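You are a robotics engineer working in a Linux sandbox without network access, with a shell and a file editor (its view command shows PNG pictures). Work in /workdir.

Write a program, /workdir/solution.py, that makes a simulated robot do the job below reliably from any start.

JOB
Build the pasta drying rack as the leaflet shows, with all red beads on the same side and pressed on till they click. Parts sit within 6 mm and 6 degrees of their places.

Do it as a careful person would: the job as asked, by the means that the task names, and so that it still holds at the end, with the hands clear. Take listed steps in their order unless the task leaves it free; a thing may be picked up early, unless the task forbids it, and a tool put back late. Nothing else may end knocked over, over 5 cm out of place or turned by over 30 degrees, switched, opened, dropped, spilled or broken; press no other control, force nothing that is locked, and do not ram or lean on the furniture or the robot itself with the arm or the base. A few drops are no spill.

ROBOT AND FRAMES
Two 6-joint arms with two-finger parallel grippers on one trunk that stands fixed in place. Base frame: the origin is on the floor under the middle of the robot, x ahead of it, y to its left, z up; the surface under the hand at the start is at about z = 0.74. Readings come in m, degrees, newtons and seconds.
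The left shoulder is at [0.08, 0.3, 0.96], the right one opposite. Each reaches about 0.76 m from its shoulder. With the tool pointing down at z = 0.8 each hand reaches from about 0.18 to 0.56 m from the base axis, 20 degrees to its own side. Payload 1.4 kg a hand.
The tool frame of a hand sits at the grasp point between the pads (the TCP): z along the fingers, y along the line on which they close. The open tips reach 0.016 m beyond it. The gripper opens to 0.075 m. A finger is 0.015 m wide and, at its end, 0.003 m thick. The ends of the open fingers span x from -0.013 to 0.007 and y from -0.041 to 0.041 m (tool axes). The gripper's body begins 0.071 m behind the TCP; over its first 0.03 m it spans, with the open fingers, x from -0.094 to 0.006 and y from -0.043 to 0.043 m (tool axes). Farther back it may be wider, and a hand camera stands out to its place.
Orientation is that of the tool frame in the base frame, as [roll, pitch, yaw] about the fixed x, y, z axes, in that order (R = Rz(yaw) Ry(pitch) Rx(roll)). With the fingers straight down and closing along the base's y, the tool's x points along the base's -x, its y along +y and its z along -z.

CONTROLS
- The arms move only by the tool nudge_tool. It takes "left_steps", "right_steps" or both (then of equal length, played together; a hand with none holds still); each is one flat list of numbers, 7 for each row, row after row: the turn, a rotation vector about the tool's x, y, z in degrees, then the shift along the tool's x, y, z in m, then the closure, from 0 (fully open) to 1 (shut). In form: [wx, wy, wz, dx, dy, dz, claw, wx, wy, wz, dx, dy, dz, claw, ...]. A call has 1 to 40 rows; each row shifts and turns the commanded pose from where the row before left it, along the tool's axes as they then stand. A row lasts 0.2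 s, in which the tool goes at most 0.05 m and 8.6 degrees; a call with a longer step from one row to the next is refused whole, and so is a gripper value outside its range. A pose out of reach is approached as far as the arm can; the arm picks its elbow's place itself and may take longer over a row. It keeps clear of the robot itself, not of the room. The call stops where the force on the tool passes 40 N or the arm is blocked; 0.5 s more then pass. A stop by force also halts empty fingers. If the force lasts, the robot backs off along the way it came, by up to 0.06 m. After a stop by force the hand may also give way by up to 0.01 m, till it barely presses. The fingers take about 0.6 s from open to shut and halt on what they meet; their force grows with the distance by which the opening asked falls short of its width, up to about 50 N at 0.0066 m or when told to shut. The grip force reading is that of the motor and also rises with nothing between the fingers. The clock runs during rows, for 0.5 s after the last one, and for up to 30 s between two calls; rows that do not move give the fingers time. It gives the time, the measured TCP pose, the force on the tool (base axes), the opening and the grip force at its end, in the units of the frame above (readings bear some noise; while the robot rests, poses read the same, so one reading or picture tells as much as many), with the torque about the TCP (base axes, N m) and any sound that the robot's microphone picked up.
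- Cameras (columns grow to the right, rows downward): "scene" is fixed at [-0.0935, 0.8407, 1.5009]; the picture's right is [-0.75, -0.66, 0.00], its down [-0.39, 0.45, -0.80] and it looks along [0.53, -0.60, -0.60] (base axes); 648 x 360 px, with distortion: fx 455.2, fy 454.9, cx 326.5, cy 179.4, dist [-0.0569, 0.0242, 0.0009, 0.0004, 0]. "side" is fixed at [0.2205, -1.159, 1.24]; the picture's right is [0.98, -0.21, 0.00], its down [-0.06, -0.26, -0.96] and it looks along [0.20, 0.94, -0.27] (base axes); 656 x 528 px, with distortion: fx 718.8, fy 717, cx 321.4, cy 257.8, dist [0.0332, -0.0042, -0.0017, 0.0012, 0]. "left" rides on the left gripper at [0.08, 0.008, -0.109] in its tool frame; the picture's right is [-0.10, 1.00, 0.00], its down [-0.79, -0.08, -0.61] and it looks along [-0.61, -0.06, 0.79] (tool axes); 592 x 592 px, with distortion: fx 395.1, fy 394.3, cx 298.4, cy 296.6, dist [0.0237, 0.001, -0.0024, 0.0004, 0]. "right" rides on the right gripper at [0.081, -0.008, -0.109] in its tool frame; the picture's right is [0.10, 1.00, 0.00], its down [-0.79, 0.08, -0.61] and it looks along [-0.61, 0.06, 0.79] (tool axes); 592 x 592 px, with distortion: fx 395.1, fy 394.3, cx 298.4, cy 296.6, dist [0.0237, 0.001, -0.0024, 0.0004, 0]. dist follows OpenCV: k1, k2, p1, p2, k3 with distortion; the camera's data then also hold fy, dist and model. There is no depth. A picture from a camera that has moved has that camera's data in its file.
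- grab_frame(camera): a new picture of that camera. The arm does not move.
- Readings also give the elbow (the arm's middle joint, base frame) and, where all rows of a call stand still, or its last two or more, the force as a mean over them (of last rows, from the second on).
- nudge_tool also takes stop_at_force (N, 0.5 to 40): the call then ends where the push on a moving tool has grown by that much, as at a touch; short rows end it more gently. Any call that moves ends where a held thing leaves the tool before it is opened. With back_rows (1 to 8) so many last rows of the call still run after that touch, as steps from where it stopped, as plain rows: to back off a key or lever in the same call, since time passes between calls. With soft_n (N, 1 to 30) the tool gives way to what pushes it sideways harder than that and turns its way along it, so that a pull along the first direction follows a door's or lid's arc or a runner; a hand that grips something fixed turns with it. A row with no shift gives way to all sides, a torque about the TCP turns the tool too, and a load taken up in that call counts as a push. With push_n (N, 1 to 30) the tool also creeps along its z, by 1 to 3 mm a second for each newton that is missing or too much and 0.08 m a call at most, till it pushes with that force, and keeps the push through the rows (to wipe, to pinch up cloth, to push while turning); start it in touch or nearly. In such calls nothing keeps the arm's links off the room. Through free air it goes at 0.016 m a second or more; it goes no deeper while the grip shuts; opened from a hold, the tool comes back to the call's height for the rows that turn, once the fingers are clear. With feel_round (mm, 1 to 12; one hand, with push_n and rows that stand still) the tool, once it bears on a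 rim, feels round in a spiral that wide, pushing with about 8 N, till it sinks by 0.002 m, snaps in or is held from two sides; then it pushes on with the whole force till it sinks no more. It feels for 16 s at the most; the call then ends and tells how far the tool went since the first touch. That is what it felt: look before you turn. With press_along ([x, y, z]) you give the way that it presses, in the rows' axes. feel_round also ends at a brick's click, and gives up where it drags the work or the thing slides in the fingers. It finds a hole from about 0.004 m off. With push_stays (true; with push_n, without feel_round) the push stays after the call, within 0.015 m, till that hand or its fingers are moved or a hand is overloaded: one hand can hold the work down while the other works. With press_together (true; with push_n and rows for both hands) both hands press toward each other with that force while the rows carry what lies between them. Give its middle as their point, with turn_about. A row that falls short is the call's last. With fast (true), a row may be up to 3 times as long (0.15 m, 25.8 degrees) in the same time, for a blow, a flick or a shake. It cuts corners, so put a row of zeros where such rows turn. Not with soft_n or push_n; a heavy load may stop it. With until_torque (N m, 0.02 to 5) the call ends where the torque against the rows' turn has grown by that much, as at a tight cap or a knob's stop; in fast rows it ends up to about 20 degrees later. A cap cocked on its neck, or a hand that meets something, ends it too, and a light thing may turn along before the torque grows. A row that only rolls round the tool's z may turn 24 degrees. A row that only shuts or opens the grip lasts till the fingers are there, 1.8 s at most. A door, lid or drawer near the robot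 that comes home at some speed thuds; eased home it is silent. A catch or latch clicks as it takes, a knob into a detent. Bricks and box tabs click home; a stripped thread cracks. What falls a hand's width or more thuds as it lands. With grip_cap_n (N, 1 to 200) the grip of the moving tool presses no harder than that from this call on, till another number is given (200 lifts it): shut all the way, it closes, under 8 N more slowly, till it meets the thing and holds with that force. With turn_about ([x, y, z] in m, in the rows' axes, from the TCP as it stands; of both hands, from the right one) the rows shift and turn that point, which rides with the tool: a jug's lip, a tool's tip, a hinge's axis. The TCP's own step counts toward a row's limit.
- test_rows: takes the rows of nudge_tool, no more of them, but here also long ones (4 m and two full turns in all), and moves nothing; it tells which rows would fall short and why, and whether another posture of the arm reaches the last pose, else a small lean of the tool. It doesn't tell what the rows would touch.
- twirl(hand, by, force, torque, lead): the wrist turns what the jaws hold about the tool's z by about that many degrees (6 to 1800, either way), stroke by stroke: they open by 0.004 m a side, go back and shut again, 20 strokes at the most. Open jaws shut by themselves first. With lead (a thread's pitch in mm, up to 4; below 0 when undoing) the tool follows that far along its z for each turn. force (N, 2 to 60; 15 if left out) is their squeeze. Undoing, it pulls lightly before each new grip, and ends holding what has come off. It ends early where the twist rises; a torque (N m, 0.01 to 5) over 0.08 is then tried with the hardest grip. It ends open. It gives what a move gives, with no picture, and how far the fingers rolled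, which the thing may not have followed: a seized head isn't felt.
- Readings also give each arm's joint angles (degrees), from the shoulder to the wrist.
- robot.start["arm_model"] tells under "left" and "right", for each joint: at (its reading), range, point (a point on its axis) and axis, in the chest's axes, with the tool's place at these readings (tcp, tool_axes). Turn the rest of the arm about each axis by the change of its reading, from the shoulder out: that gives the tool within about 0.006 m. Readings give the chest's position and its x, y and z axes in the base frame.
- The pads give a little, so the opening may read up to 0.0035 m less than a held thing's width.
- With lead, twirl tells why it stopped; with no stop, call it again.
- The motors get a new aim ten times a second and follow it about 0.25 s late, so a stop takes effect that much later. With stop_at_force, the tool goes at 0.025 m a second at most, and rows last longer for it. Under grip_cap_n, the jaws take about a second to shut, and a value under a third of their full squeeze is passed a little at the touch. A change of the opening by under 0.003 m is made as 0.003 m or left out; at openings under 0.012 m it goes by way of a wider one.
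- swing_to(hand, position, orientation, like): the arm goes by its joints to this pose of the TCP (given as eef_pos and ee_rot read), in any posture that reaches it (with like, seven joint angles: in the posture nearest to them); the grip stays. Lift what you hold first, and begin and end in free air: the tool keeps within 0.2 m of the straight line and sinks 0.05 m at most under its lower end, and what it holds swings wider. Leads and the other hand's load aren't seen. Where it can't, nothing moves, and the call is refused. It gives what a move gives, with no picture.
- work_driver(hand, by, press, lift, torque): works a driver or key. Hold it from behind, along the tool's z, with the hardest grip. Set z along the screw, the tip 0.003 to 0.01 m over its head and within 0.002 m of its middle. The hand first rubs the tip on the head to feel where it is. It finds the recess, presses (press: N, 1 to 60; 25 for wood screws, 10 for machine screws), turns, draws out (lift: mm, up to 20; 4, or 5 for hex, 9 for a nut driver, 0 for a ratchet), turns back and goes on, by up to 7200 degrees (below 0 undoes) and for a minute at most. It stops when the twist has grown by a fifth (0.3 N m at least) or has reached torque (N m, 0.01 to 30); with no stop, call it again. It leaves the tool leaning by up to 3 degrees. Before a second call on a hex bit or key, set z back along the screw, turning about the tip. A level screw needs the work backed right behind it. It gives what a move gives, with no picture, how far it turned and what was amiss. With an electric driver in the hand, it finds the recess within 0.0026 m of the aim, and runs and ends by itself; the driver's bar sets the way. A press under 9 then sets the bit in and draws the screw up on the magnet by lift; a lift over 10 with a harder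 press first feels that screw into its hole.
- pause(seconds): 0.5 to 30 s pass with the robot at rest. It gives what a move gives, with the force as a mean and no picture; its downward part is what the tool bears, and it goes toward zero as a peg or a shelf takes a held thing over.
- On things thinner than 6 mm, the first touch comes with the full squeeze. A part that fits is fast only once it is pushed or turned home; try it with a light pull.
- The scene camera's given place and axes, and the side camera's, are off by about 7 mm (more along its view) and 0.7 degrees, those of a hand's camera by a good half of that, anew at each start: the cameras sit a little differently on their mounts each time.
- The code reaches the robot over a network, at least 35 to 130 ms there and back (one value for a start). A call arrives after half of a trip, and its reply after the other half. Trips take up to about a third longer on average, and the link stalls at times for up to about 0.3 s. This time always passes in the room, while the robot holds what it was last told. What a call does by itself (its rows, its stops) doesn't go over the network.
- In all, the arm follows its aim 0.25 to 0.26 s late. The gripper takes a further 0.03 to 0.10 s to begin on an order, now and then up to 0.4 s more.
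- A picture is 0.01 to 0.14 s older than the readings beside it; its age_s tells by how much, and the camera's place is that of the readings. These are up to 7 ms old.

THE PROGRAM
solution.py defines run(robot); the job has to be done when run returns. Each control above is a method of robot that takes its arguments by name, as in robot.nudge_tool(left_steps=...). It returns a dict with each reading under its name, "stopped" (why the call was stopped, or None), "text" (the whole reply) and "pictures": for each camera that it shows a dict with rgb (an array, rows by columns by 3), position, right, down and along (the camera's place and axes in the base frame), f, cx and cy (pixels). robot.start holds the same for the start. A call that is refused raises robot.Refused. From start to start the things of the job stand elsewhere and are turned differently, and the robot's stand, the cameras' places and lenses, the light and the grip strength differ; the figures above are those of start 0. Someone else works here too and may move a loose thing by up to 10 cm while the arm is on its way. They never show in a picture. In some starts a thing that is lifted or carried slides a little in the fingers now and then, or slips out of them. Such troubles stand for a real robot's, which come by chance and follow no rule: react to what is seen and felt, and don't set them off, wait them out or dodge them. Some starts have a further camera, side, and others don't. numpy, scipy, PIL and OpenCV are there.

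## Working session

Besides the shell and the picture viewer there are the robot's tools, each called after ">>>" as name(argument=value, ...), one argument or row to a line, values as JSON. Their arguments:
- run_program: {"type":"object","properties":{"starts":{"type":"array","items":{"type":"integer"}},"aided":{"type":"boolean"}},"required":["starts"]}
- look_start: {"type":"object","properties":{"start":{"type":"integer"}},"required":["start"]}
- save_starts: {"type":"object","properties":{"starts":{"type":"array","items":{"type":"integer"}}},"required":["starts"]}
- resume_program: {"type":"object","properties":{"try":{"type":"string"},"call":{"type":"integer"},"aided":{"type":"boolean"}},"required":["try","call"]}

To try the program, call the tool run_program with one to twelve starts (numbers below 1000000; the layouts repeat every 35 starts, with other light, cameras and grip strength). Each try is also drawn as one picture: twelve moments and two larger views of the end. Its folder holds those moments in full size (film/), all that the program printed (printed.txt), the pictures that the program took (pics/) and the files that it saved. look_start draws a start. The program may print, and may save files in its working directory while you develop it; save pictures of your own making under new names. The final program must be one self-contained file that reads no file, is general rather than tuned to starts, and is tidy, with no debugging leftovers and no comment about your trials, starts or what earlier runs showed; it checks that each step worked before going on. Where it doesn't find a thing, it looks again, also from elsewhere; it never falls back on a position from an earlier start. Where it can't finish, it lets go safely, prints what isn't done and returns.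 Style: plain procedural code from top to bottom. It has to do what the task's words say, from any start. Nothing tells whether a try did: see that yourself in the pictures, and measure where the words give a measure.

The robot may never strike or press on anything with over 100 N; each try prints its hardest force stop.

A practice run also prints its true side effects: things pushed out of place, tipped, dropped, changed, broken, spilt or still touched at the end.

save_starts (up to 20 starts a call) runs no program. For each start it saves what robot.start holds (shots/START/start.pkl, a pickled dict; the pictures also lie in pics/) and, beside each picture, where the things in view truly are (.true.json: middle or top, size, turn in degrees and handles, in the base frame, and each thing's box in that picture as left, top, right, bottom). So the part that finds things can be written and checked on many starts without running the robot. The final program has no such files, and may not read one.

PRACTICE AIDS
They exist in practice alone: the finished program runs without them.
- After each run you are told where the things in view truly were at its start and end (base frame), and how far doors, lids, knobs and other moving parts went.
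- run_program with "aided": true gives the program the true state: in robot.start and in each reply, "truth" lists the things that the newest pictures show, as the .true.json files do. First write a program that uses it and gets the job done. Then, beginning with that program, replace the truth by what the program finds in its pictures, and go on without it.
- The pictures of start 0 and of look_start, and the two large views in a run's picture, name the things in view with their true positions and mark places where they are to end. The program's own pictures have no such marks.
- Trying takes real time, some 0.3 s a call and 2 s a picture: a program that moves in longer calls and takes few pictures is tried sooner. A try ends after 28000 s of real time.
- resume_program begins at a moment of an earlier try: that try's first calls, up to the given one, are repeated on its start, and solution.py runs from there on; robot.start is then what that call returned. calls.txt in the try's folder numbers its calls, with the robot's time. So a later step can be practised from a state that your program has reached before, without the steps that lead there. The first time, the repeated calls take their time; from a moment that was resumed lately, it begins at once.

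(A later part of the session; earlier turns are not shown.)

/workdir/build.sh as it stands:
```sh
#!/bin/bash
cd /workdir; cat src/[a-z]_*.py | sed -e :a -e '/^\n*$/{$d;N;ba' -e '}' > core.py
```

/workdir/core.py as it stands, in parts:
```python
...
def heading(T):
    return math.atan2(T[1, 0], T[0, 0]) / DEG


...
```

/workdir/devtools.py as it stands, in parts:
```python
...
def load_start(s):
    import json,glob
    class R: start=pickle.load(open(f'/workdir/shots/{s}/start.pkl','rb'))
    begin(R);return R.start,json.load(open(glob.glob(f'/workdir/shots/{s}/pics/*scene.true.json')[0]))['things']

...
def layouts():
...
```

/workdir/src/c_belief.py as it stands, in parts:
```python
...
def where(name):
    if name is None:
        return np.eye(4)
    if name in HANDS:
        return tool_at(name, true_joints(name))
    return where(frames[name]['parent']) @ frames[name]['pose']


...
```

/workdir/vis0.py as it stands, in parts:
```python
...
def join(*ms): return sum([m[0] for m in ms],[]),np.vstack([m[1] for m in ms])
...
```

```bash
cd /workdir && cat src/g_motion.py src/h_travel.py src/i_finding.py; cat solution.py; cat devtools.py
```

```text
# ---------------------------------------------------------------- moving against the joints' friction

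KICK = np.array([2.4, 2.0, 1.7, 1.35, 1.5, 1.45])           # pulse that just moves a joint, in lags
KICK_GAIN = np.array([0.25, 0.55, 0.42, 0.35, 0.33, 0.36])  # step for each degree of pulse beyond that
KICK_NOISE = np.array([0.12, 0.3, 0.15, 0.1, 0.07, 0.05])
LARGEST_KICK = 0.7


def friction(hand, q):
    """The command that leaves the joints free of strain at q, and by how much they trail a moving one."""
    own, load = torques(hand, q)
    lag = np.array([0.33, 0.33, 0.3, 0.75, 0.8, 0.7]) + np.array([0.108] * 3 + [0.2] * 3) * abs(own + load)
    return q - load / STIFFNESS - [0, 0.12, 0.12, 0, 0, 0], lag


def send(commands, fast=False):
    """Plays lists of commanded joint angles, one list for each hand that is to move."""
    for first in range(0, max(map(len, commands.values())), 40):
        steps = {}
        for hand, path in commands.items():
            arm, rows = arms[hand], []
            for q in path[first:first + 40]:
                step = twist_of(inverse(arm['command']) @ tool_at(hand, q, True))
                step /= max(1, max(length(step[:3]) / 0.049, length(step[3:]) / 0.148) / (3 if fast else 1))
                turn, move = (step[3:] / DEG).round(2), step[:3].round(4)
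                arm['command'] = arm['command'] @ from_twist(np.r_[move, turn * DEG])
                rows += turn.tolist() + move.tolist() + [float(arm['closure'])]
            steps[hand + '_steps'] = rows
        take_readings(state['robot'].nudge_tool(fast=fast, **steps))
        state.setdefault('heard', []).append(state['reply']['text'])
        if state['reply']['stopped']:
            reason = state['reply']['stopped']
            for hand in commands:
                reset_command(hand)
            raise Failed('the arm was stopped: ' + reason)


def reset_command(hand):
    """Sets the commanded pose to the present one."""
    reply = state['reply']
    arms[hand]['command'] = read_pose(reply, hand)
    try:
        take_readings(state['robot'].swing_to(hand=hand, position=list(reply[hand + '_eef_pos']),
                                              orientation=list(reply[hand + '_ee_rot'])))
    except state['robot'].Refused:
        pass


def glide(hand, path):
    """Follows a list of true joint angles, with each command ahead by the joint's lag."""
    commands, last, lead = [], arms[hand]['q'], np.zeros(6)
    for q in path:
        q = q - joint_errors(hand, q - joint_errors(hand, q))
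        lead = np.clip(lead + (q - last) / 0.1, -1, 1)
        rest, lag = friction(hand, q)
        commands.append(rest + lead * lag)
        last = q
    send({hand: commands + commands[-1:] * 2})


def in_steps(hand, corners, metres=0.035, degrees=5.0):
    """Joint angles along straight lines between the corners, in steps that begin and end gently."""
    path = []
    for a, b in zip(corners, corners[1:]):
        reach = abs(b - a) @ [0.5, 0.45, 0.35, 0.2, 0.15, 0.05] * DEG
        count = int(max(reach / metres, length(b - a) / degrees)) + 2
        even = np.arange(1, count + 1) / count
        path += [a + (b - a) * share for share in even - np.sin(2 * np.pi * even) / 20]
    return path


def straight(hand, start, goal, metres):
    """Joint angles along a straight line of the tool, and their least room to the limits."""
    step = twist_of(inverse(start) @ goal)
    count = int(max(length(step[:3]), length(step[3:]) * 0.25) / metres) + 1
    found = [joints_for(hand, start @ from_twist(step * (i + 1) / count)) for i in range(count)]
    return [q for q, _ in found], min(room for _, room in found)


def slide(hand, goal, metres=0.01):
    """Moves the tool on a straight line, by so much in each row."""
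    path, room = straight(hand, where(hand), goal, metres)
    if room < 0.5:
        raise Failed('a place is out of reach')
    glide(hand, path)


def best_joint_steps(effect, miss):
    """The joint steps that leave the least miss, allowing for how unsure each joint's step is."""
    noise, best = length(effect.T), (np.inf, None)
    for used in itertools.product((False, True), repeat=6):
        used, steps = np.array(used), np.zeros(6)
        if used.any():
            part = effect[:, used]
            steps[used] = np.linalg.solve(part.T @ part + np.diag((0.05 * noise[used]) ** 2 + 0.05), part.T @ miss)
            unsure = np.hypot(KICK_NOISE, np.minimum(0.3 * abs(steps), 0.15)) * noise * used
            rest = abs(effect @ steps - miss)
            cost = np.sum(rest ** 2 + 100 * (rest - 0.7).clip(0) ** 2) + np.sum(unsure ** 2)
            if cost < best[0]:
                best = cost, steps
    return best[1]


def kick(hand, steps):
    """Moves joints by small steps: a short pulse for the finest, a held command for the others."""
    arm = arms[hand]
    before = arm['q']
    rest, lag = friction(hand, before)
    pulsed = (steps != 0) & (abs(steps) < LARGEST_KICK)
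    extra = arm.setdefault('extra', np.zeros((2, 6)))
    way = (steps > 0).astype(int), np.arange(6)
    held = np.where(pulsed, rest, rest + steps + np.sign(steps) * lag)
    peak = np.where(pulsed, rest + np.sign(steps) * (KICK * lag + extra[way]) + steps / KICK_GAIN, held)
    send({hand: [held, peak, held]}, fast=True)
    short = (abs(steps) - (arm['q'] - before) * np.sign(steps)) * pulsed
    extra[way] = np.clip(extra[way] + 0.35 * short / KICK_GAIN, -0.5 * lag, 0.8 * lag)


def settle(hand, goal, tolerance, point=np.eye(4), tries=12):
    """Brings a frame fixed on the tool to a goal, within a tolerance in that frame's axes."""
    for left in range(tries, -1, -1):
        chain = links(hand, true_joints(hand))
        back = inverse(chain[6] @ point)
        miss = twist_of(back @ goal) / tolerance
        if abs(miss).max() < 1 or not left:
            return abs(miss).max() < 1
        kick(hand, best_joint_steps(adjoint(back) @ screws(chain) * DEG / tolerance[:, None], miss))


def set_fingers(hand, width):
    """Opens or shuts the fingers to a width, with the arm at rest."""
    arms[hand]['closure'] = float(np.clip(1 - width / 0.075, 0, 1))
    send({hand: [friction(hand, arms[hand]['q'])[0]] * 5})


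# ---------------------------------------------------------------- finding ways and viewpoints

LEVERS = np.array([0.55, 0.55, 0.45, 0.3, 0.25, 0.15]) * DEG
PARK = {'left': np.array([50, -25, 110, 70, 0, 0.0]), 'right': np.array([-50, -25, 110, 70, 0, 0.0])}


def find_way(start, goal, room_at, margin):
    """Corners of a way in joint space that keeps a margin, less near its ends. None if there is none."""
    ends = [(q, room_at(q) - 0.002) for q in (start, goal)]

    def free_until(a, b):
        total, gone = length((b - a) * LEVERS) + 1e-9, 0.0
        while True:
            q = a + (b - a) * min(1, gone / total)
            spare = room_at(q) - min([margin] + [room + 0.2 * length((q - end) * LEVERS) for end, room in ends])
            if spare < 0 or gone >= total:
                return 1.0 if spare >= 0 else max(0, gone - 0.03) / total
            gone += max(0.008, spare * 0.8)

    random, trees, way = state['random'], [[[start]], [[goal]]], [start, goal]
    for attempt in range(500 if free_until(start, goal) < 1 else 0):
        aim = (start if random.random() < 0.5 else goal) + random.normal(size=6) * random.choice([6, 15, 30])
        aim, reached = aim.clip(LIMITS[0] + [50, 20, 20, 5, 5, 5], LIMITS[1] - [50, 20, 15, 5, 5, 5]), []
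        for tree in trees[::1 if attempt % 2 else -1]:
            branch = min(tree, key=lambda nodes: length((nodes[-1] - aim) * LEVERS))
            share = free_until(branch[-1], aim)
            aim = branch[-1] + (aim - branch[-1]) * share
            tree.append(branch + [aim])
            reached.append(share)
        way = trees[0][-1] + trees[1][-1][-2::-1] if reached[1] == 1 else None
        if way:
            break
    for _ in range(40 if way and len(way) > 2 else 0):
        i, j = sorted(random.choice(len(way) - 1, 2, replace=False)) if len(way) > 2 else (0, 0)
        a, b = (way[k] + (way[k + 1] - way[k]) * random.choice([0, random.random(), 1]) for k in (i, j))
        if j > i and free_until(a, b) == 1:
            way = way[:i + 1] + [a, b] + way[j + 1:]
            way = [q for k, q in enumerate(way) if k == 0 or length(q - way[k - 1]) > 0.01]
    return way


def travel(hand, goal, margin=0.03):
    """Takes the arm to these true joint angles through free air."""
    tool, around = tool_balls(hand), obstacles(hand)
    for room in (margin, margin * 0.6):
        way = find_way(true_joints(hand), goal, lambda q: clearance(arm_balls(hand, q, tool), around), room)
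        if way:
            return glide(hand, in_steps(hand, way))
    raise Failed('there is no free way for the %s arm' % hand)


# ---------------------------------------------------------------- finding things by their colours
# A pattern is a list of groups of points (mm) that should have a colour, or should not. Its first
# point is the one that is put on pixels of that colour.

COLOURS = {'table': (0, 0, 0.05, 0.07), 'dark': (0.35, -0.22, 0.15, 0.15), 'light': (0.03, -0.19, 0.12, 0.1),
           'red': (0.8, 0.07, 0.27, 0.16), 'pale': (-0.08, 0.19, 0.1, 0.11)}   # against the table's, and deviations
LEAN = rot_y(29.5)


def grid(xs, ys, zs):
    return list(itertools.product(xs, ys, zs))


def ring(half_x, half_y, z):
    return (grid(np.linspace(-0.8, 0.8, 5) * half_x, (-half_y, half_y), [z])
            + grid((-half_x, half_x), np.linspace(-0.8, 0.8, 4) * half_y, [z]))


BEAD_PLACES = (27, -27, 81, -81, 135, -135)
PATTERNS = {
    'foot': [('dark', True, [(0, 0, 18)] + ring(127, 67, 18)), ('dark', True, grid((-60, -20, 20, 60), (-35, 0, 35), [18])),
             ('dark', False, ring(155, 92, 12))],
    'cradle': [('light', True, grid((0, -55, 55), (20, -20, 60, -60, 100, -100), [23])),
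               ('dark', True, grid((-80, -30, 30, 80), (-80, -40, 0, 40, 80), [16])),
               ('light', True, grid([-127], [y + side for y in HOLES for side in (-7, 7)], [27]) + grid([112], HOLES, [23])),
               ('dark', False, ring(115, 140, 10))],
    'holder': [('dark', True, grid((32, -32), [0], range(50, 200, 20))),
               ('dark', True, grid((32, -32), (-110, -80, -40, 40, 80, 110), [215])),
               ('light', True, ring(52, 50, 12) + grid((32, -32), (-20, 20), [24])), ('dark', False, ring(80, 80, 0))],
    'strip': [('red', True, grid(BEAD_PLACES, [0], [17])), ('red', False, grid(range(-162, 163, 54), (-10, 10), [10]))],
    'tray': [('pale', True, [(0, 0, 10)] + ring(66, 43, 10)), ('table', True, ring(95, 72, 10))],
    'leaflet': [('pale', True, apply(LEAN, grid([0], (0, -200, -140, -70, 70, 140, 200), (8, 292))
                                     + grid([0], (-202, 202), (50, 100, 150, 200, 250)))),
                ('pale', False, apply(LEAN, grid([0], (-180, -90, 0, 90, 180), (-15, 315))
                                      + grid([0], (-225, 225), (150, 200, 250))))]}


def colour_maps(picture):
    """For each colour: how well each pixel agrees with it, or -1 where it is hidden."""
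    logs = np.log(cv2.blur(picture['rgb'], (3, 3)).astype(np.float32) + 10)
    chroma, table = logs[..., ::2] - logs[..., 1:2], np.array([0.15, -0.23])
    some = chroma[::4, ::4].reshape(-1, 2)
    for width in (0.06, 0.04, 0.03, 0.02):
        weight = np.exp(-(length(some - table) / width) ** 2 / 2) + 1e-9
        table = np.clip(weight @ some / weight.sum(), [0.07, -0.33], [0.25, -0.15])
    lens, camera = picture['lens'], where(picture['camera'])
    x, y = np.meshgrid(*(np.arange(4, size, 8.0) for size in lens['size']))
    rays = np.stack([(x - lens['cx']) / lens['f'], (y - lens['cy']) / lens['fy'], 1 + 0 * x], -1).reshape(-1, 3) @ camera[:3, :3].T
    ends = camera[:3, 3] + rays * ((TABLE + 0.06 - camera[2, 3]) / np.minimum(rays[:, 2:], -0.2))
    mask = hidden(ends, camera[:3, 3], *robot_screens()).reshape(x.shape)
    mask = cv2.resize(mask.astype(np.uint8), lens['size'], interpolation=cv2.INTER_NEAREST)
    mask[[0, -1]] = mask[:, [0, -1]] = 1
    return {name: np.where(mask, -1, np.exp(-length((chroma - table - colour[:2]) / colour[2:]) ** 4 / 4)).astype(np.float32)
            for name, colour in COLOURS.items()}


def best_match(picture, pattern):
    """The score and the pose on the table at which a pattern agrees best with a picture."""
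    if 'colours' not in picture:
        picture['colours'] = colour_maps(picture)
    back, lens, random = inverse(where(picture['camera'])), picture['lens'], state['random']
    anchor = np.array(pattern[0][2][0]) * MM

    def values(tries, colour, points):
        cos, sin = np.cos(tries[:, 2:] * DEG), np.sin(tries[:, 2:] * DEG)
        x, y, z = (np.array(points) * MM - anchor).T
        places = np.stack([tries[:, :1] + cos * x - sin * y, tries[:, 1:2] + sin * x + cos * y, TABLE + anchor[2] + z + 0 * cos], -1)
        pixels = (project(lens, apply(back, places)) + 0.5).astype(int).clip(0, np.array(lens['size']) - 1)
        return picture['colours'][colour][pixels[..., 1], pixels[..., 0]]

    def scores(tries, stride):
        out = 1
        for colour, wanted, points in pattern:
            value = values(tries, colour, points[::stride if len(points) > 8 else 1])
            out = out * np.where(value < 0, 0.3 if wanted else 0.7, value if wanted else 1 - value).mean(1)
        return out

    tries = np.array(grid(np.arange(0.05, 1.0, 0.005), np.arange(-0.8, 0.85, 0.005), [0]))
    tries = tries[values(tries, pattern[0][0], pattern[0][2][:1])[:, 0] > 0.5]
    known = hidden(tries + [0, 0, TABLE + anchor[2]], inverse(back)[:3, 3], screens_of(things()))
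    tries = random.permutation(tries[~known])[:1200]
    if not len(tries):
        return 0, np.eye(4)
    tries = (tries[:, None] + np.arange(0, 360, 12)[:, None] * [0, 0, 1]).reshape(-1, 3)
    tries[:, 2] += random.uniform(-6, 6, len(tries))
    score = scores(tries, 3)
    for keep, step in ((150, 8), (60, 5), (30, 3), (10, 1.5)):
        tries = np.repeat(tries[np.argsort(-score)[:keep]], 2400 // keep, 0)
        tries[1:] += random.normal(size=(len(tries) - 1, 3)) * step * [MM, MM, 0.6]
        score = scores(tries, 1)
    return score.max(), on_table(*tries[score.argmax()]) @ shift(-anchor[0], -anchor[1], 0)


RODS, BEADS = (['%s %d' % (kind, i) for i in range(6)] for kind in ('rod', 'bead'))
UPRIGHTS = ['upright 0', 'upright 1']


def put_found(kind, T):
    """Sets a thing on the table with all that lies in it. Tells the names of those with edges to fit."""
    shape = {'foot': FOOT, 'cradle': CRADLE, 'holder': HOLDER, 'strip': STRIP, 'tray': TRAY, 'leaflet': None}[kind]
    put(kind if shape else 'stand', None, T, spread([60, 60, 1 if kind == 'cradle' else 0.3], [0.05, 0.05, 10]), shape)
    if kind == 'cradle':
        for name, y in zip(RODS, HOLES):
            put(name, kind, shift(-127 * MM, y * MM, 23 * MM), spread([2, 0.6, 1], [0, 0.15, 0.25]), ROD)
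    if kind == 'holder':
        for name, x in zip(UPRIGHTS, (-32, 32)):
            put(name, kind, shift(x * MM, 0, 12 * MM), spread([1, 1, 0.5], [0.7, 0.7, 2]), UPRIGHT)
    if kind == 'strip':
        for name, x in zip(BEADS, sorted(BEAD_PLACES)):
            put(name, kind, shift(x * MM, 0, 17 * MM), spread([2, 0.7, 0.4], [0, 0.5, 2]), BEAD)
    if kind == 'leaflet':
        put(kind, 'stand', LEAN, spread(2, 1), LEAFLET)
    return [name for name in things() if kind in (name, frames[name]['parent']) and name != 'strip']


def fitted():
    return [name for name in things() if name not in ('strip', 'tray')]


def in_view(picture, names):
    """How many edge points of these things a picture should show."""
    set_posture(picture['posture'])
    back, (robot, balls) = inverse(where(picture['camera'])), robot_screens()
    rest = robot + screens_of(name for name in things() if name not in names)
    return sum(len(points) for points, _ in visible_edges(picture, {name: back @ where(name) for name in names}, rest, balls).values())


def find(kind, pictures):
    """Looks for a thing in pictures, and tells whether its edges in them bear the find out."""
    before, guesses = snapshot(), []
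    for picture in pictures:
        set_posture(picture['posture'])
        guesses.append(best_match(picture, PATTERNS[kind]) + (picture,))
    best = 0.55, before
    for score, T, first in sorted(guesses, key=lambda guess: -guess[0])[:4]:
        if score < 0.3 or best[0] > 0.72:
            break
        restore(before)
        names, shares = put_found(kind, T), {}
        others = sorted(((in_view(picture, names), i) for i, picture in enumerate(pictures) if picture is not first), reverse=True)
        for i, picture in enumerate([first] + [pictures[i] for count, i in others[:4] if count > 40]):
            set_posture(picture['posture'])
            seen = observe(hues(picture) if kind == 'tray' else picture, names, 0.5, 100 if i else 6)
            shares.update({(i, name): share for name, share in seen.items()})
            if overall(shares) < 0.45:
                break
        state.setdefault('dbg', []).append((kind, round(score, 2), round(overall(shares), 2), first['camera'][:5]))
        if overall(shares) > best[0]:
            best = overall(shares), snapshot()
    restore(best[1])
    set_posture({hand: (arm['q'], arm['slack'], arm['width']) for hand, arm in before[1].items()})
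    return best[1] is not before


import sys,time
sys.path.insert(0,'/workdir')
from devtools import *
VIEWS={'right':[[-15,-5,100,70,15,-60],[25,-7,103,64,-41,-85],[32,-23,100,80,11,51],[55,4,95,78,-50,-94],[48,9,87,60,-26,-94],[25,-15,90,65,0,0],[20,25,60,60,35,30]],
 'left':[[29,-4,111,68,-57,-95],[24,-4,90,73,2,60],[7,39,46,78,42,93],[-16,-10,93,70,35,90],[-20,17,84,59,-35,-97],[-25,-15,90,65,0,0]]}
def run(robot):
    begin(robot);log=[];f=open('out.txt','w');truth=robot.start['truth']
    def snap(c):
        p=take_picture(c);log.append({k:p[k] for k in ('camera','lens','rgb','posture')})
    for c in state['lenses']:
        if c!='right': snap(c)
    put_truth(truth)
    foot=where('foot');put('leaflet',None,np.eye(4),spread(1,1),[block(foot[0,3]/MM+280,foot[1,3]/MM,170,300,740,960)])
    send({h:[arms[h]['q']]*2 for h in HANDS})
    for h in ('right','left'):
        if h=='left':
            T=where(h);around=obstacles(h,other=False);best=(-9,)
            for k in range(150):
                A=shift(*(unit(state['random'].normal(size=3)+[-.7,0,.3])*.07))@T;p,m=straight(h,T,A,.01)
                c=np.array([clearance(arm_balls(h,q,hand_balls(.075)),around) for q in p]).clip(None,.04).mean()
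                if m>3 and c>best[0]: best=(c,A)
            slide(h,best[1])
        arms[h]['closure']=1.
        for q in VIEWS[h]+[PARK[h]]:
            t=time.time()
            try: travel(h,np.array(q,float),.04)
            except Failed as e: print(e,q,file=f);continue
            print(h,true_joints(h)-q,round(time.time()-t,1),file=f,flush=True)
            if q is not PARK[h]: snap(h)
    snap('scene')
    if 'side' in state['lenses']: snap('side')
    S={k:v for k,v in robot.start.items()}
    pickle.dump((S,log,robot.grab_frame(camera='scene')['truth']),open('log.pkl','wb'))
    for h,q in (('right',[-60,25,80,10,40,-50]),('left',[60,10,100,30,-30,30])):
        travel(h,np.array(q,float));tip=rot_y(-125)@shift(.25,0,0)
        for k in range(3):
            G=where(h)@tip@from_twist(state['random'].normal(size=6)*spread(6,.5));n=len(state['heard'])
            slide(h,G@inverse(tip));e0=twist_of(inverse(G)@where(h)@tip)/spread(1,1)
            ok=settle(h,G,spread([1.5,.4,.4],[3,.7,.7]),tip,20)
            print('settle',h,ok,len(state['heard'])-n-1,e0,twist_of(inverse(G)@where(h)@tip)/spread(1,1),file=f,flush=True)
import core,cv2,numpy as np,pickle
from core import *
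np.set_printoptions(precision=2,suppress=True,linewidth=200)
def overlay(picture,names=None,s=2,robot=False,gain=1):
    im=cv2.resize(picture['rgb'][:,:,::-1],None,fx=s,fy=s,interpolation=cv2.INTER_CUBIC)
    if gain!=1: im=(255*(im/255.)**(1/gain)).astype(np.uint8)
    names=things() if names is None else names
    C=inverse(where(picture['camera']));rb,balls=robot_screens()
    poses={n:C@where(n) for n in names}
    E=visible_edges(picture,poses,rb+screens_of(n for n in things() if n not in names),balls) if names else {}
    def dots(uv,col):
        for u in uv: cv2.circle(im,(int((u[0]+.5)*s*16-8),int((u[1]+.5)*s*16-8)),9,col,-1,cv2.LINE_AA,4)
    for n in E: dots(project(picture['lens'],apply(poses[n],E[n][0])),(0,255,0))
    if robot:
        for T,part in rb:
            X=apply(C@T,edge_points([part],C@T,picture['lens'])[0]);dots(project(picture['lens'],X[X[:,2]>.01]),(255,255,0))
    return im
def sheet(ims,cols,out='tmp/m.png',scale=1):
    from mont import mont
    mont(ims,cols,out,True,scale)
def put_truth(truth,sig=1):
    n={}
    for t in truth:
        k=t['name'];i=n[k]=n.get(k,-1)+1;x,y,z=t['centre'];d=spread([2*sig,2*sig,.5],[.2,.2,sig])
        if 'foot' in k: put('foot',None,on_table(x,y,t['yaw']),d,FOOT)
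        if 'tray' in k: put('tray',None,on_table(x,y,t['yaw']),d,TRAY)
        if 'upright' in k: put('upright %d'%i,None,on_table(x,y,t['yaw'],.012),spread([2*sig,2*sig,.5],2),UPRIGHT)
        if 'rod' in k: put('rod %d'%i,None,on_table(x,y,t['yaw']+90,.023)@shift(-.12,0,0),d,ROD)
        if 'bead' in k: put('bead %d'%i,None,on_table(x,y,(t['yaw']+90)%180-180,.017),d,BEAD)
def load_start(s):
    import json,glob
    class R: start=pickle.load(open(f'/workdir/shots/{s}/start.pkl','rb'))
    begin(R);return R.start,json.load(open(glob.glob(f'/workdir/shots/{s}/pics/*scene.true.json')[0]))['things']

SURVEYS={7:'016',10:'016',0:'017',1:'017',4:'017',13:'017',15:'017',19:'017',27:'017',30:'017',44:'017',53:'017'}
def load_survey(s):
    S,P,E=pickle.load(open(f'/workdir/runs/{SURVEYS[s]}_start{s}/log.pkl','rb'))
    class R: start=S
    begin(R)
    for p in P: p['tones']=np.sqrt(p['rgb'].astype(np.float32)+10)*10
    return S,P,E

def load_close():
    L=pickle.load(open('/workdir/runs/005_start1/log.pkl','rb'))
    S=dict(L[0]['r']);S['pictures']={}
    S['pictures']={'right':L[0]['pic']}
    S2=dict(L[16]['r']);S2['pictures']={'left':L[16]['pic']}
    class R: start=S
    begin(R)
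    pic=L[16]['pic'];u,_,v=np.linalg.svd(np.column_stack([pic['right'],pic['down'],pic['along']]))
    state['lenses']['left']=state['lenses']['right']
    put('left camera','left',inverse(read_pose(S2,'left'))@pose(u@v,pic['position']),spread(3,.4))
    P=[]
    for x in L[:27]:
        P.append({'camera':x['cam']+' camera','lens':state['lenses'][x['cam']],'rgb':x['pic']['rgb'],'tones':np.sqrt(x['pic']['rgb'].astype(np.float32)+10)*10,
          'posture':{h:(read_joints(x['r'],h),np.zeros(6),x['r'][h+'_width']) for h in HANDS}})
    return L[27]['truth'],P
def crop(picture,name,s=4,pad=12,gain=1,names=None,box=None,dots=True):
    T=inverse(where(picture['camera']))@where(name)
    X=edge_points(frames[name]['shape'],T,picture['lens'])[0]
    if box is not None: X=np.array(box)*MM
    uv=project(picture['lens'],apply(T,X));a=np.maximum(uv.min(0)-pad,0).astype(int);b=np.minimum(uv.max(0)+pad,picture['lens']['size']).astype(int)
    im=overlay(picture,names if dots else [],s,gain=gain)[a[1]*s:b[1]*s,a[0]*s:b[0]*s]
    return im[::-1,::-1].copy() if picture['camera'][0] in 'lr' else im

def versus(truth):
    out={}
    for t in truth:
        k=[w for w in('foot','tray','upright','rod','bead') if w in t['name']][0]
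        off={'foot':(0,0,.026),'tray':(0,0,.009),'upright':(0,0,.115),'rod':(.12,0,0),'bead':(0,0,0)}[k]
        c=[apply(where(n),off)-t['centre'] for n in things() if n.startswith(k)]
        if c: out.setdefault(k,[]).append(min(c,key=length)*1000)
    return ' '.join('%s(%s)'%(k[:4],','.join('%.0f'%x for x in max(v,key=length))) for k,v in out.items())

def put_layout(E,sd=1):
    T={k:[t for t in E if k in t['name']] for k in('foot','upright','rod','bead','tray')}
    mid=lambda k:np.mean([t['centre'] for t in T[k]],0)[:2]
    put_found('foot',on_table(*mid('foot'),T['foot'][0]['yaw']));put_found('holder',on_table(*mid('upright'),T['upright'][0]['yaw']))
    if T['tray']: put_found('tray',on_table(*mid('tray'),T['tray'][0]['yaw']))
    put_found('cradle',on_table(*mid('rod'),T['rod'][0]['yaw']+90)@shift(.007,0,0))
    b=np.array([t['centre'] for t in T['bead']]);d=b[b[:,1].argmin()]-b[b[:,1].argmax()];put_found('strip',on_table(*mid('bead'),math.atan2(d[1],d[0])/DEG))
    for k in('foot','holder','cradle','strip','tray'):
        if k in frames: pl=frames[k]['place'];state['cov'][pl,pl]=np.diag(spread([sd,sd,.3],[.03,.03,.4*sd])**2)
def layouts():
    import os,json,glob
    seen=set()
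    for s in sorted(int(x) for x in os.listdir('/workdir/shots')):
        if not os.path.exists(f'/workdir/shots/{s}/start.pkl') or s%35 in seen: continue
        th={(t['name'],tuple(t['centre'])):t for f in glob.glob(f'/workdir/shots/{s}/pics/*.true.json') for t in json.load(open(f))['things']}
        if len(th)<15: print('few',s,len(th));continue
        seen.add(s%35);load_start(s);put_layout(list(th.values()));yield s
```

View /workdir/start0/pics/000_scene.png

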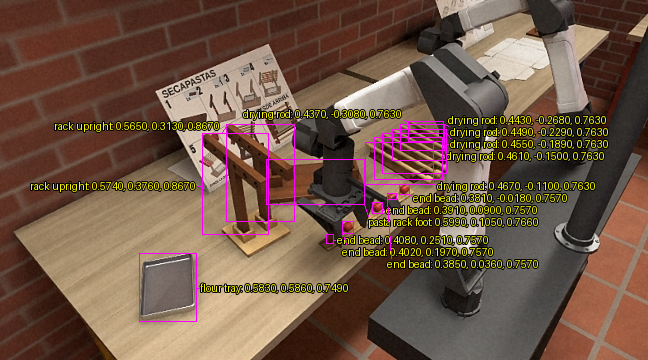

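```bash
cd /workdir && cat t.py; cat sub.py; cat mont.py; ls runs | tail -30; cat runs/017_start0/calls.txt | head -20; ls runs/017_start0
```

```text
from devtools import *
import time,sys
for s in map(int,sys.argv[1:]) if sys.argv[1:] else SURVEYS:
    S,P,E=load_survey(s);t=time.time();state['dbg']=[]
    Q=[p for k,p in enumerate(P) if k<len(P)-2 and p['camera'][0]!='l']
    got=[k for k in ('foot','cradle','leaflet','holder','strip','tray') if find(k,Q)]
    print(s,round(time.time()-t,1),' '.join('%s:%.2f/%.2f/%s'%(d[0][:4],*d[1:3],d[3][:2]) for d in state['dbg']));print('   ',versus(E))
def sub(f,*pairs):
    f='/workdir/'+f;s=open(f).read()
    for a,b in pairs:
        assert a in s,(f,a)
        s=s.replace(a,b)
    open(f,'w').write(s)
def between(f,a,b,new):
    f='/workdir/'+f;s=open(f).read();i=s.index(a);j=s.index(b,i+1) if b else len(s);open(f,'w').write(s[:i]+new+s[j:])
import cv2,numpy as np,sys
def mont(files,cols=3,out='tmp/m.png',rot=True,scale=1):
    ims=[]
    for f in files:
        im=cv2.imread(f) if isinstance(f,str) else f
        if im is None: continue
        if rot and im.shape[0]==im.shape[1]: im=im[::-1,::-1].copy()
        if scale!=1: im=cv2.resize(im,None,fx=scale,fy=scale,interpolation=cv2.INTER_CUBIC if scale>1 else cv2.INTER_AREA)
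        if isinstance(f,str): cv2.putText(im,f.split('/')[-1],(5,15),0,0.5,(0,255,255),1)
        ims.append(im)
    H=max(i.shape[0] for i in ims);W=max(i.shape[1] for i in ims)
    rows=(len(ims)+cols-1)//cols;M=np.zeros((rows*H,cols*W,3),np.uint8)
    for k,i in enumerate(ims): M[k//cols*H:k//cols*H+i.shape[0],k%cols*W:k%cols*W+i.shape[1]]=i
    cv2.imwrite(out,M)
if __name__=='__main__':
    import argparse
    p=argparse.ArgumentParser();p.add_argument('files',nargs='+');p.add_argument('-c',type=int,default=3);p.add_argument('-o',default='tmp/m.png');p.add_argument('-s',type=float,default=1);p.add_argument('-n',action='store_true')
    a=p.parse_args();mont(a.files,a.c,a.o,not a.n,a.s)
002_start1
004_start1
005_start1
006_start2
007_start8
008_start2
009_start2
010_start2
011_start20
011_start22
011_start3
012_start2
013_start2
014_start2
014_start20
014_start3
015_start2
015_start3
016_start10
016_start7
017_start0
017_start1
017_start13
017_start15
017_start19
017_start27
017_start30
017_start4
017_start44
017_start53
1 0.1 s grab_frame
2 0.2 s grab_frame
3 0.3 s grab_frame
4 1.4 s nudge_tool
5 5.8 s nudge_tool
6 5.9 s grab_frame
7 10.6 s nudge_tool
8 10.7 s grab_frame
9 17.9 s nudge_tool
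10 18.0 s grab_frame
11 25.9 s nudge_tool
12 26.0 s grab_frame
13 28.9 s nudge_tool
14 28.9 s grab_frame
15 34.4 s nudge_tool
16 34.5 s grab_frame
17 39.8 s nudge_tool
18 39.9 s grab_frame
19 48.6 s nudge_tool
20 50.2 s nudge_tool
calls.txt
film
film.png
log.pkl
out.txt
pics
printed.txt
solution.py
```

```bash
cd /workdir && ./build.sh && cat > t2.py <<'E'
from devtools import *
for s in layouts():
    f=lambda n:'%s(%.2f,%.2f,%d)'%(n[0],*where(n)[:2,3],heading(where(n))) if n in frames else ''
    print(s,' '.join(f(n) for n in('foot','holder','cradle','strip','tray')))
print(load_start(0)[1][:3])
E
OMP_NUM_THREADS=1 python t2.py; python - <<'E'
import pickle
S=pickle.load(open('/workdir/shots/0/start.pkl','rb'));print(S.keys())
E
```

```text
0 f(0.60,0.10,-130) h(0.57,0.34,-98) c(0.46,-0.21,-9) s(0.39,0.12,-95) t(0.58,0.59,146)
1 f(0.58,-0.01,87) h(0.51,0.27,-103) c(0.53,-0.31,-12) s(0.38,-0.00,-98) t(0.50,0.49,-41)
2 f(0.58,0.12,-105) h(0.55,0.34,-90) c(0.53,-0.24,17) s(0.38,0.08,-93) t(0.56,0.54,29)
3 f(0.56,0.04,-96) h(0.58,0.30,-59) c(0.50,-0.29,-1) s(0.39,0.13,-97) t(0.51,0.50,32)
4 f(0.52,0.12,-109) h(0.48,0.36,-89) c(0.53,-0.24,-2) s(0.32,0.11,-93) t(0.44,0.55,145)
5 f(0.57,0.11,-63) h(0.53,0.36,-83) c(0.53,-0.22,-16) s(0.40,0.12,-92) t(0.62,0.55,2)
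6 f(0.54,0.04,-108) h(0.55,0.30,-90) c(0.44,-0.27,16) s(0.34,0.06,-88) t(0.47,0.56,11)
7 f(0.60,0.06,-176) h(0.58,0.36,-72) c(0.50,-0.21,-22) s(0.39,0.17,-85) t(0.52,0.59,-14)
8 f(0.67,0.02,-81) h(0.64,0.26,-84) c(0.56,-0.31,12) s(0.48,0.02,-81) t(0.56,0.45,-178)
10 f(0.51,0.14,-81) h(0.53,0.39,-94) c(0.54,-0.20,-2) s(0.33,0.16,-88) t(0.61,0.61,-92)
11 f(0.51,0.15,-86) h(0.54,0.44,-84) c(0.52,-0.18,-5) s(0.37,0.21,-82) t(0.39,0.60,174)
12 f(0.48,-0.07,-97) h(0.49,0.19,-80) c(0.45,-0.39,6) s(0.30,0.04,-85) t(0.41,0.40,-34)
13 f(0.61,0.10,-179) h(0.58,0.36,-65) c(0.54,-0.24,-2) s(0.40,0.20,-87) t(0.64,0.56,2)
14 f(0.59,-0.00,-85) h(0.61,0.25,-110) c(0.49,-0.30,-12) s(0.41,0.11,-97) t(0.51,0.44,106)
15 f(0.49,-0.05,-83) h(0.52,0.22,-109) c(0.49,-0.39,-25) s(0.34,-0.05,-97) t(0.54,0.43,18)
16 f(0.60,-0.06,-44) h(0.53,0.22,-102) c(0.56,-0.37,5) s(0.39,-0.05,-88) t(0.51,0.44,158)
17 f(0.52,-0.07,-85) h(0.56,0.18,-101) c(0.56,-0.39,1) s(0.35,0.01,-100) t(0.46,0.42,55)
19 f(0.59,-0.00,173) h(0.57,0.33,-89) c(0.60,-0.30,11) s(0.36,0.07,-92) t(0.52,0.51,87)
20 f(0.59,0.06,88) h(0.54,0.31,-99) c(0.51,-0.25,2) s(0.42,0.08,-93) t(0.49,0.55,116)
21 f(0.51,-0.01,-93) h(0.55,0.25,-93) c(0.52,-0.35,-21) s(0.33,-0.04,-83) t(0.40,0.43,-95)
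22 f(0.53,0.00,-96) h(0.57,0.24,-91) c(0.45,-0.31,21) s(0.36,0.03,-90) t(0.52,0.46,45)
23 f(0.59,0.04,-1) h(0.61,0.35,-59) c(0.54,-0.24,-25) s(0.40,0.21,-92) t(0.56,0.60,135)
24 f(0.61,0.04,-116) h(0.59,0.33,-109) c(0.56,-0.30,-10) s(0.39,0.02,-82) t(0.50,0.54,69)
25 f(0.51,0.06,-80) h(0.42,0.29,-91) c(0.44,-0.30,-4) s(0.33,0.04,-96) t(0.38,0.55,-127)
26 f(0.54,0.07,-99) h(0.55,0.30,-99) c(0.57,-0.28,19) s(0.36,0.06,-88) t(0.46,0.52,112)
27 f(0.58,0.09,180) h(0.60,0.28,-77) c(0.52,-0.21,12) s(0.41,0.23,-91) t(0.43,0.53,-81)
28 f(0.53,0.09,110) h(0.53,0.33,-92) c(0.44,-0.22,10) s(0.34,0.19,-97) t(0.43,0.50,-158)
29 f(0.56,0.14,-92) h(0.61,0.38,-75) c(0.51,-0.15,-7) s(0.39,0.25,-97) t(0.62,0.61,117)
30 f(0.50,-0.19,-41) h(0.57,0.03,-123) c(0.27,-0.47,-46) s(0.31,-0.12,-132) t(0.77,0.17,41)
31 f(0.63,-0.02,-96) h(0.64,0.24,-77) c(0.59,-0.35,9) s(0.47,-0.00,-91) t(0.73,0.50,70)
32 f(0.51,0.04,99) h(0.54,0.27,-84) c(0.48,-0.27,-14) s(0.34,0.05,-77) t(0.64,0.45,179)
33 f(0.50,0.06,-97) h(0.56,0.29,-84) c(0.51,-0.28,8) s(0.36,0.17,-94) t(0.51,0.49,-3)
44 f(0.51,0.10,-106) h(0.47,0.35,-68) c(0.36,-0.19,2) s(0.27,0.14,-87) t(0.48,0.59,41)
53 f(0.51,0.09,-97) h(0.50,0.38,-105) c(0.50,-0.23,-17) s(0.33,0.11,-96) t(0.60,0.57,-166)
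[{'name': 'pasta rack foot', 'centre': [0.599, 0.105, 0.766], 'size': [0.27, 0.15, 0.052], 'yaw': -130.0, 'tilt': 0, 'foot_top_z': [0.74, 0.792], 'box': [266, 159, 364, 204]}, {'name': 'flour tray', 'centre': [0.583, 0.586, 0.749], 'size': [0.156, 0.11, 0.018], 'yaw': 146.0, 'tilt': 0, 'foot_top_z': [0.74, 0.758], 'box': [139, 253, 196, 321]}, {'name': 'rack upright', 'centre': [0.574, 0.376, 0.867], 'size': [0.016, 0.236, 0.23], 'yaw': -98.0, 'tilt': 0, 'foot_top_z': [0.752, 0.982], 'box': [202, 133, 268, 234]}]
dict_keys(['stopped', 'text', 'time', 'left_eef_pos', 'left_ee_rot', 'left_ft_force', 'left_ft_torque', 'left_width', 'left_grasp_force', 'left_joint angles', 'left_elbow', 'right_eef_pos', 'right_ee_rot', 'right_ft_force', 'right_ft_torque', 'right_width', 'right_grasp_force', 'right_joint angles', 'right_elbow', 'chest position', 'chest axes', 'pictures', 'arm_model'])
```

```bash
cd /workdir && ls runs/017_start0/pics | head -50 | tr '\n' ' '; cat runs/017_start0/out.txt | tail -8; cat runs/017_start0/printed.txt | head; df -h . | tail -1; du -sh runs; python - <<'E'
import pickle
L=pickle.load(open('/workdir/runs/005_start1/log.pkl','rb'))
print(L[3]['r']['text'])
E
```

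```text
000_left.json 000_left.png 000_right.json 000_right.png 000_scene.json 000_scene.png 000_side.json 000_side.png 001_scene.json 001_scene.png 002_left.json 002_left.png 003_side.json 003_side.png 007_right.json 007_right.png 009_right.json 009_right.png 012_right.json 012_right.png 015_right.json 015_right.png 017_right.json 017_right.png 020_right.json 020_right.png 023_right.json 023_right.png 031_left.json 031_left.png 034_left.json 034_left.png 037_left.json 037_left.png 040_left.json 040_left.png 044_left.json 044_left.png 047_left.json 047_left.png 050_scene.json 050_scene.png 051_side.json 051_side.png 052_scene.json 052_scene.png left [ 0.07  0.15 -0.38  0.27  0.07 -0.37] 2.4
left [-0.73 -0.06 -0.11  0.18  0.16 -0.04] 2.6
settle right True 7 [-3.86 -3.69 -5.01  0.15  0.33 -0.4 ] [ 0.89  0.4   0.2   0.37 -0.41 -0.01]
settle right True 2 [-0.8   1.61 -3.35  0.15  0.32  0.14] [ 0.16  0.07 -0.4   0.36 -0.21 -0.03]
settle right True 3 [ 0.2   0.18 -1.95  0.15  0.1  -0.11] [ 1.08  0.01 -0.36 -0.98 -0.16  0.35]
settle left True 2 [-1.03  3.12  0.45 -0.04  0.04  0.23] [-0.72  0.2   0.17 -0.42  0.02 -0.13]
settle left True 1 [ 0.26 -1.82 -0.61 -0.09  0.32 -0.16] [ 0.49 -0.26  0.26 -0.64  0.25  0.28]
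settle left True 3 [-0.23  0.34 -2.63  0.1   0.36  0.18] [ 0.82 -0.38  0.06  0.88  0.01 -0.25]
/dev/vda        252G  3.1G   79G   4% /
1.4G	runs
time: 12.8
left_eef_pos: [0.2751, 0.4504, 0.9284]
left_ee_rot: [-179.6, 0.4, -161.1]
left_ft_force: [2.2, 1.1, 0.8]
left_ft_torque: [-0.02, -0.01, -0.03]
left_width: 0.075
left_grasp_force: 0.0
left_joint angles: [-32.9, 8.0, 0.0, 107.7, 64.0, 89.5, -14.0]
left_elbow: [0.1079, 0.3311, 1.221]
right_eef_pos: [0.57, -0.1008, 0.8665]
right_ee_rot: [-179.6, 21.1, -160.4]
right_ft_force: [-3.9, -1.9, -0.3]
right_ft_torque: [-0.01, -0.03, -0.02]
right_width: 0.075
right_grasp_force: 0.2
right_joint angles: [21.5, 60.9, 0.0, 38.6, 59.4, 91.1, 1.8]
right_elbow: [0.2929, -0.2079, 1.088]
right joints allow a turn about the tool's z of: [120.0, -120.0]
chest position: [-0.0, -0.0, 0.96]
chest axes: [[1.0, 0.0, 0.0], [0.0, 1.0, 0.0], [0.0, 0.0, 1.0]]
```

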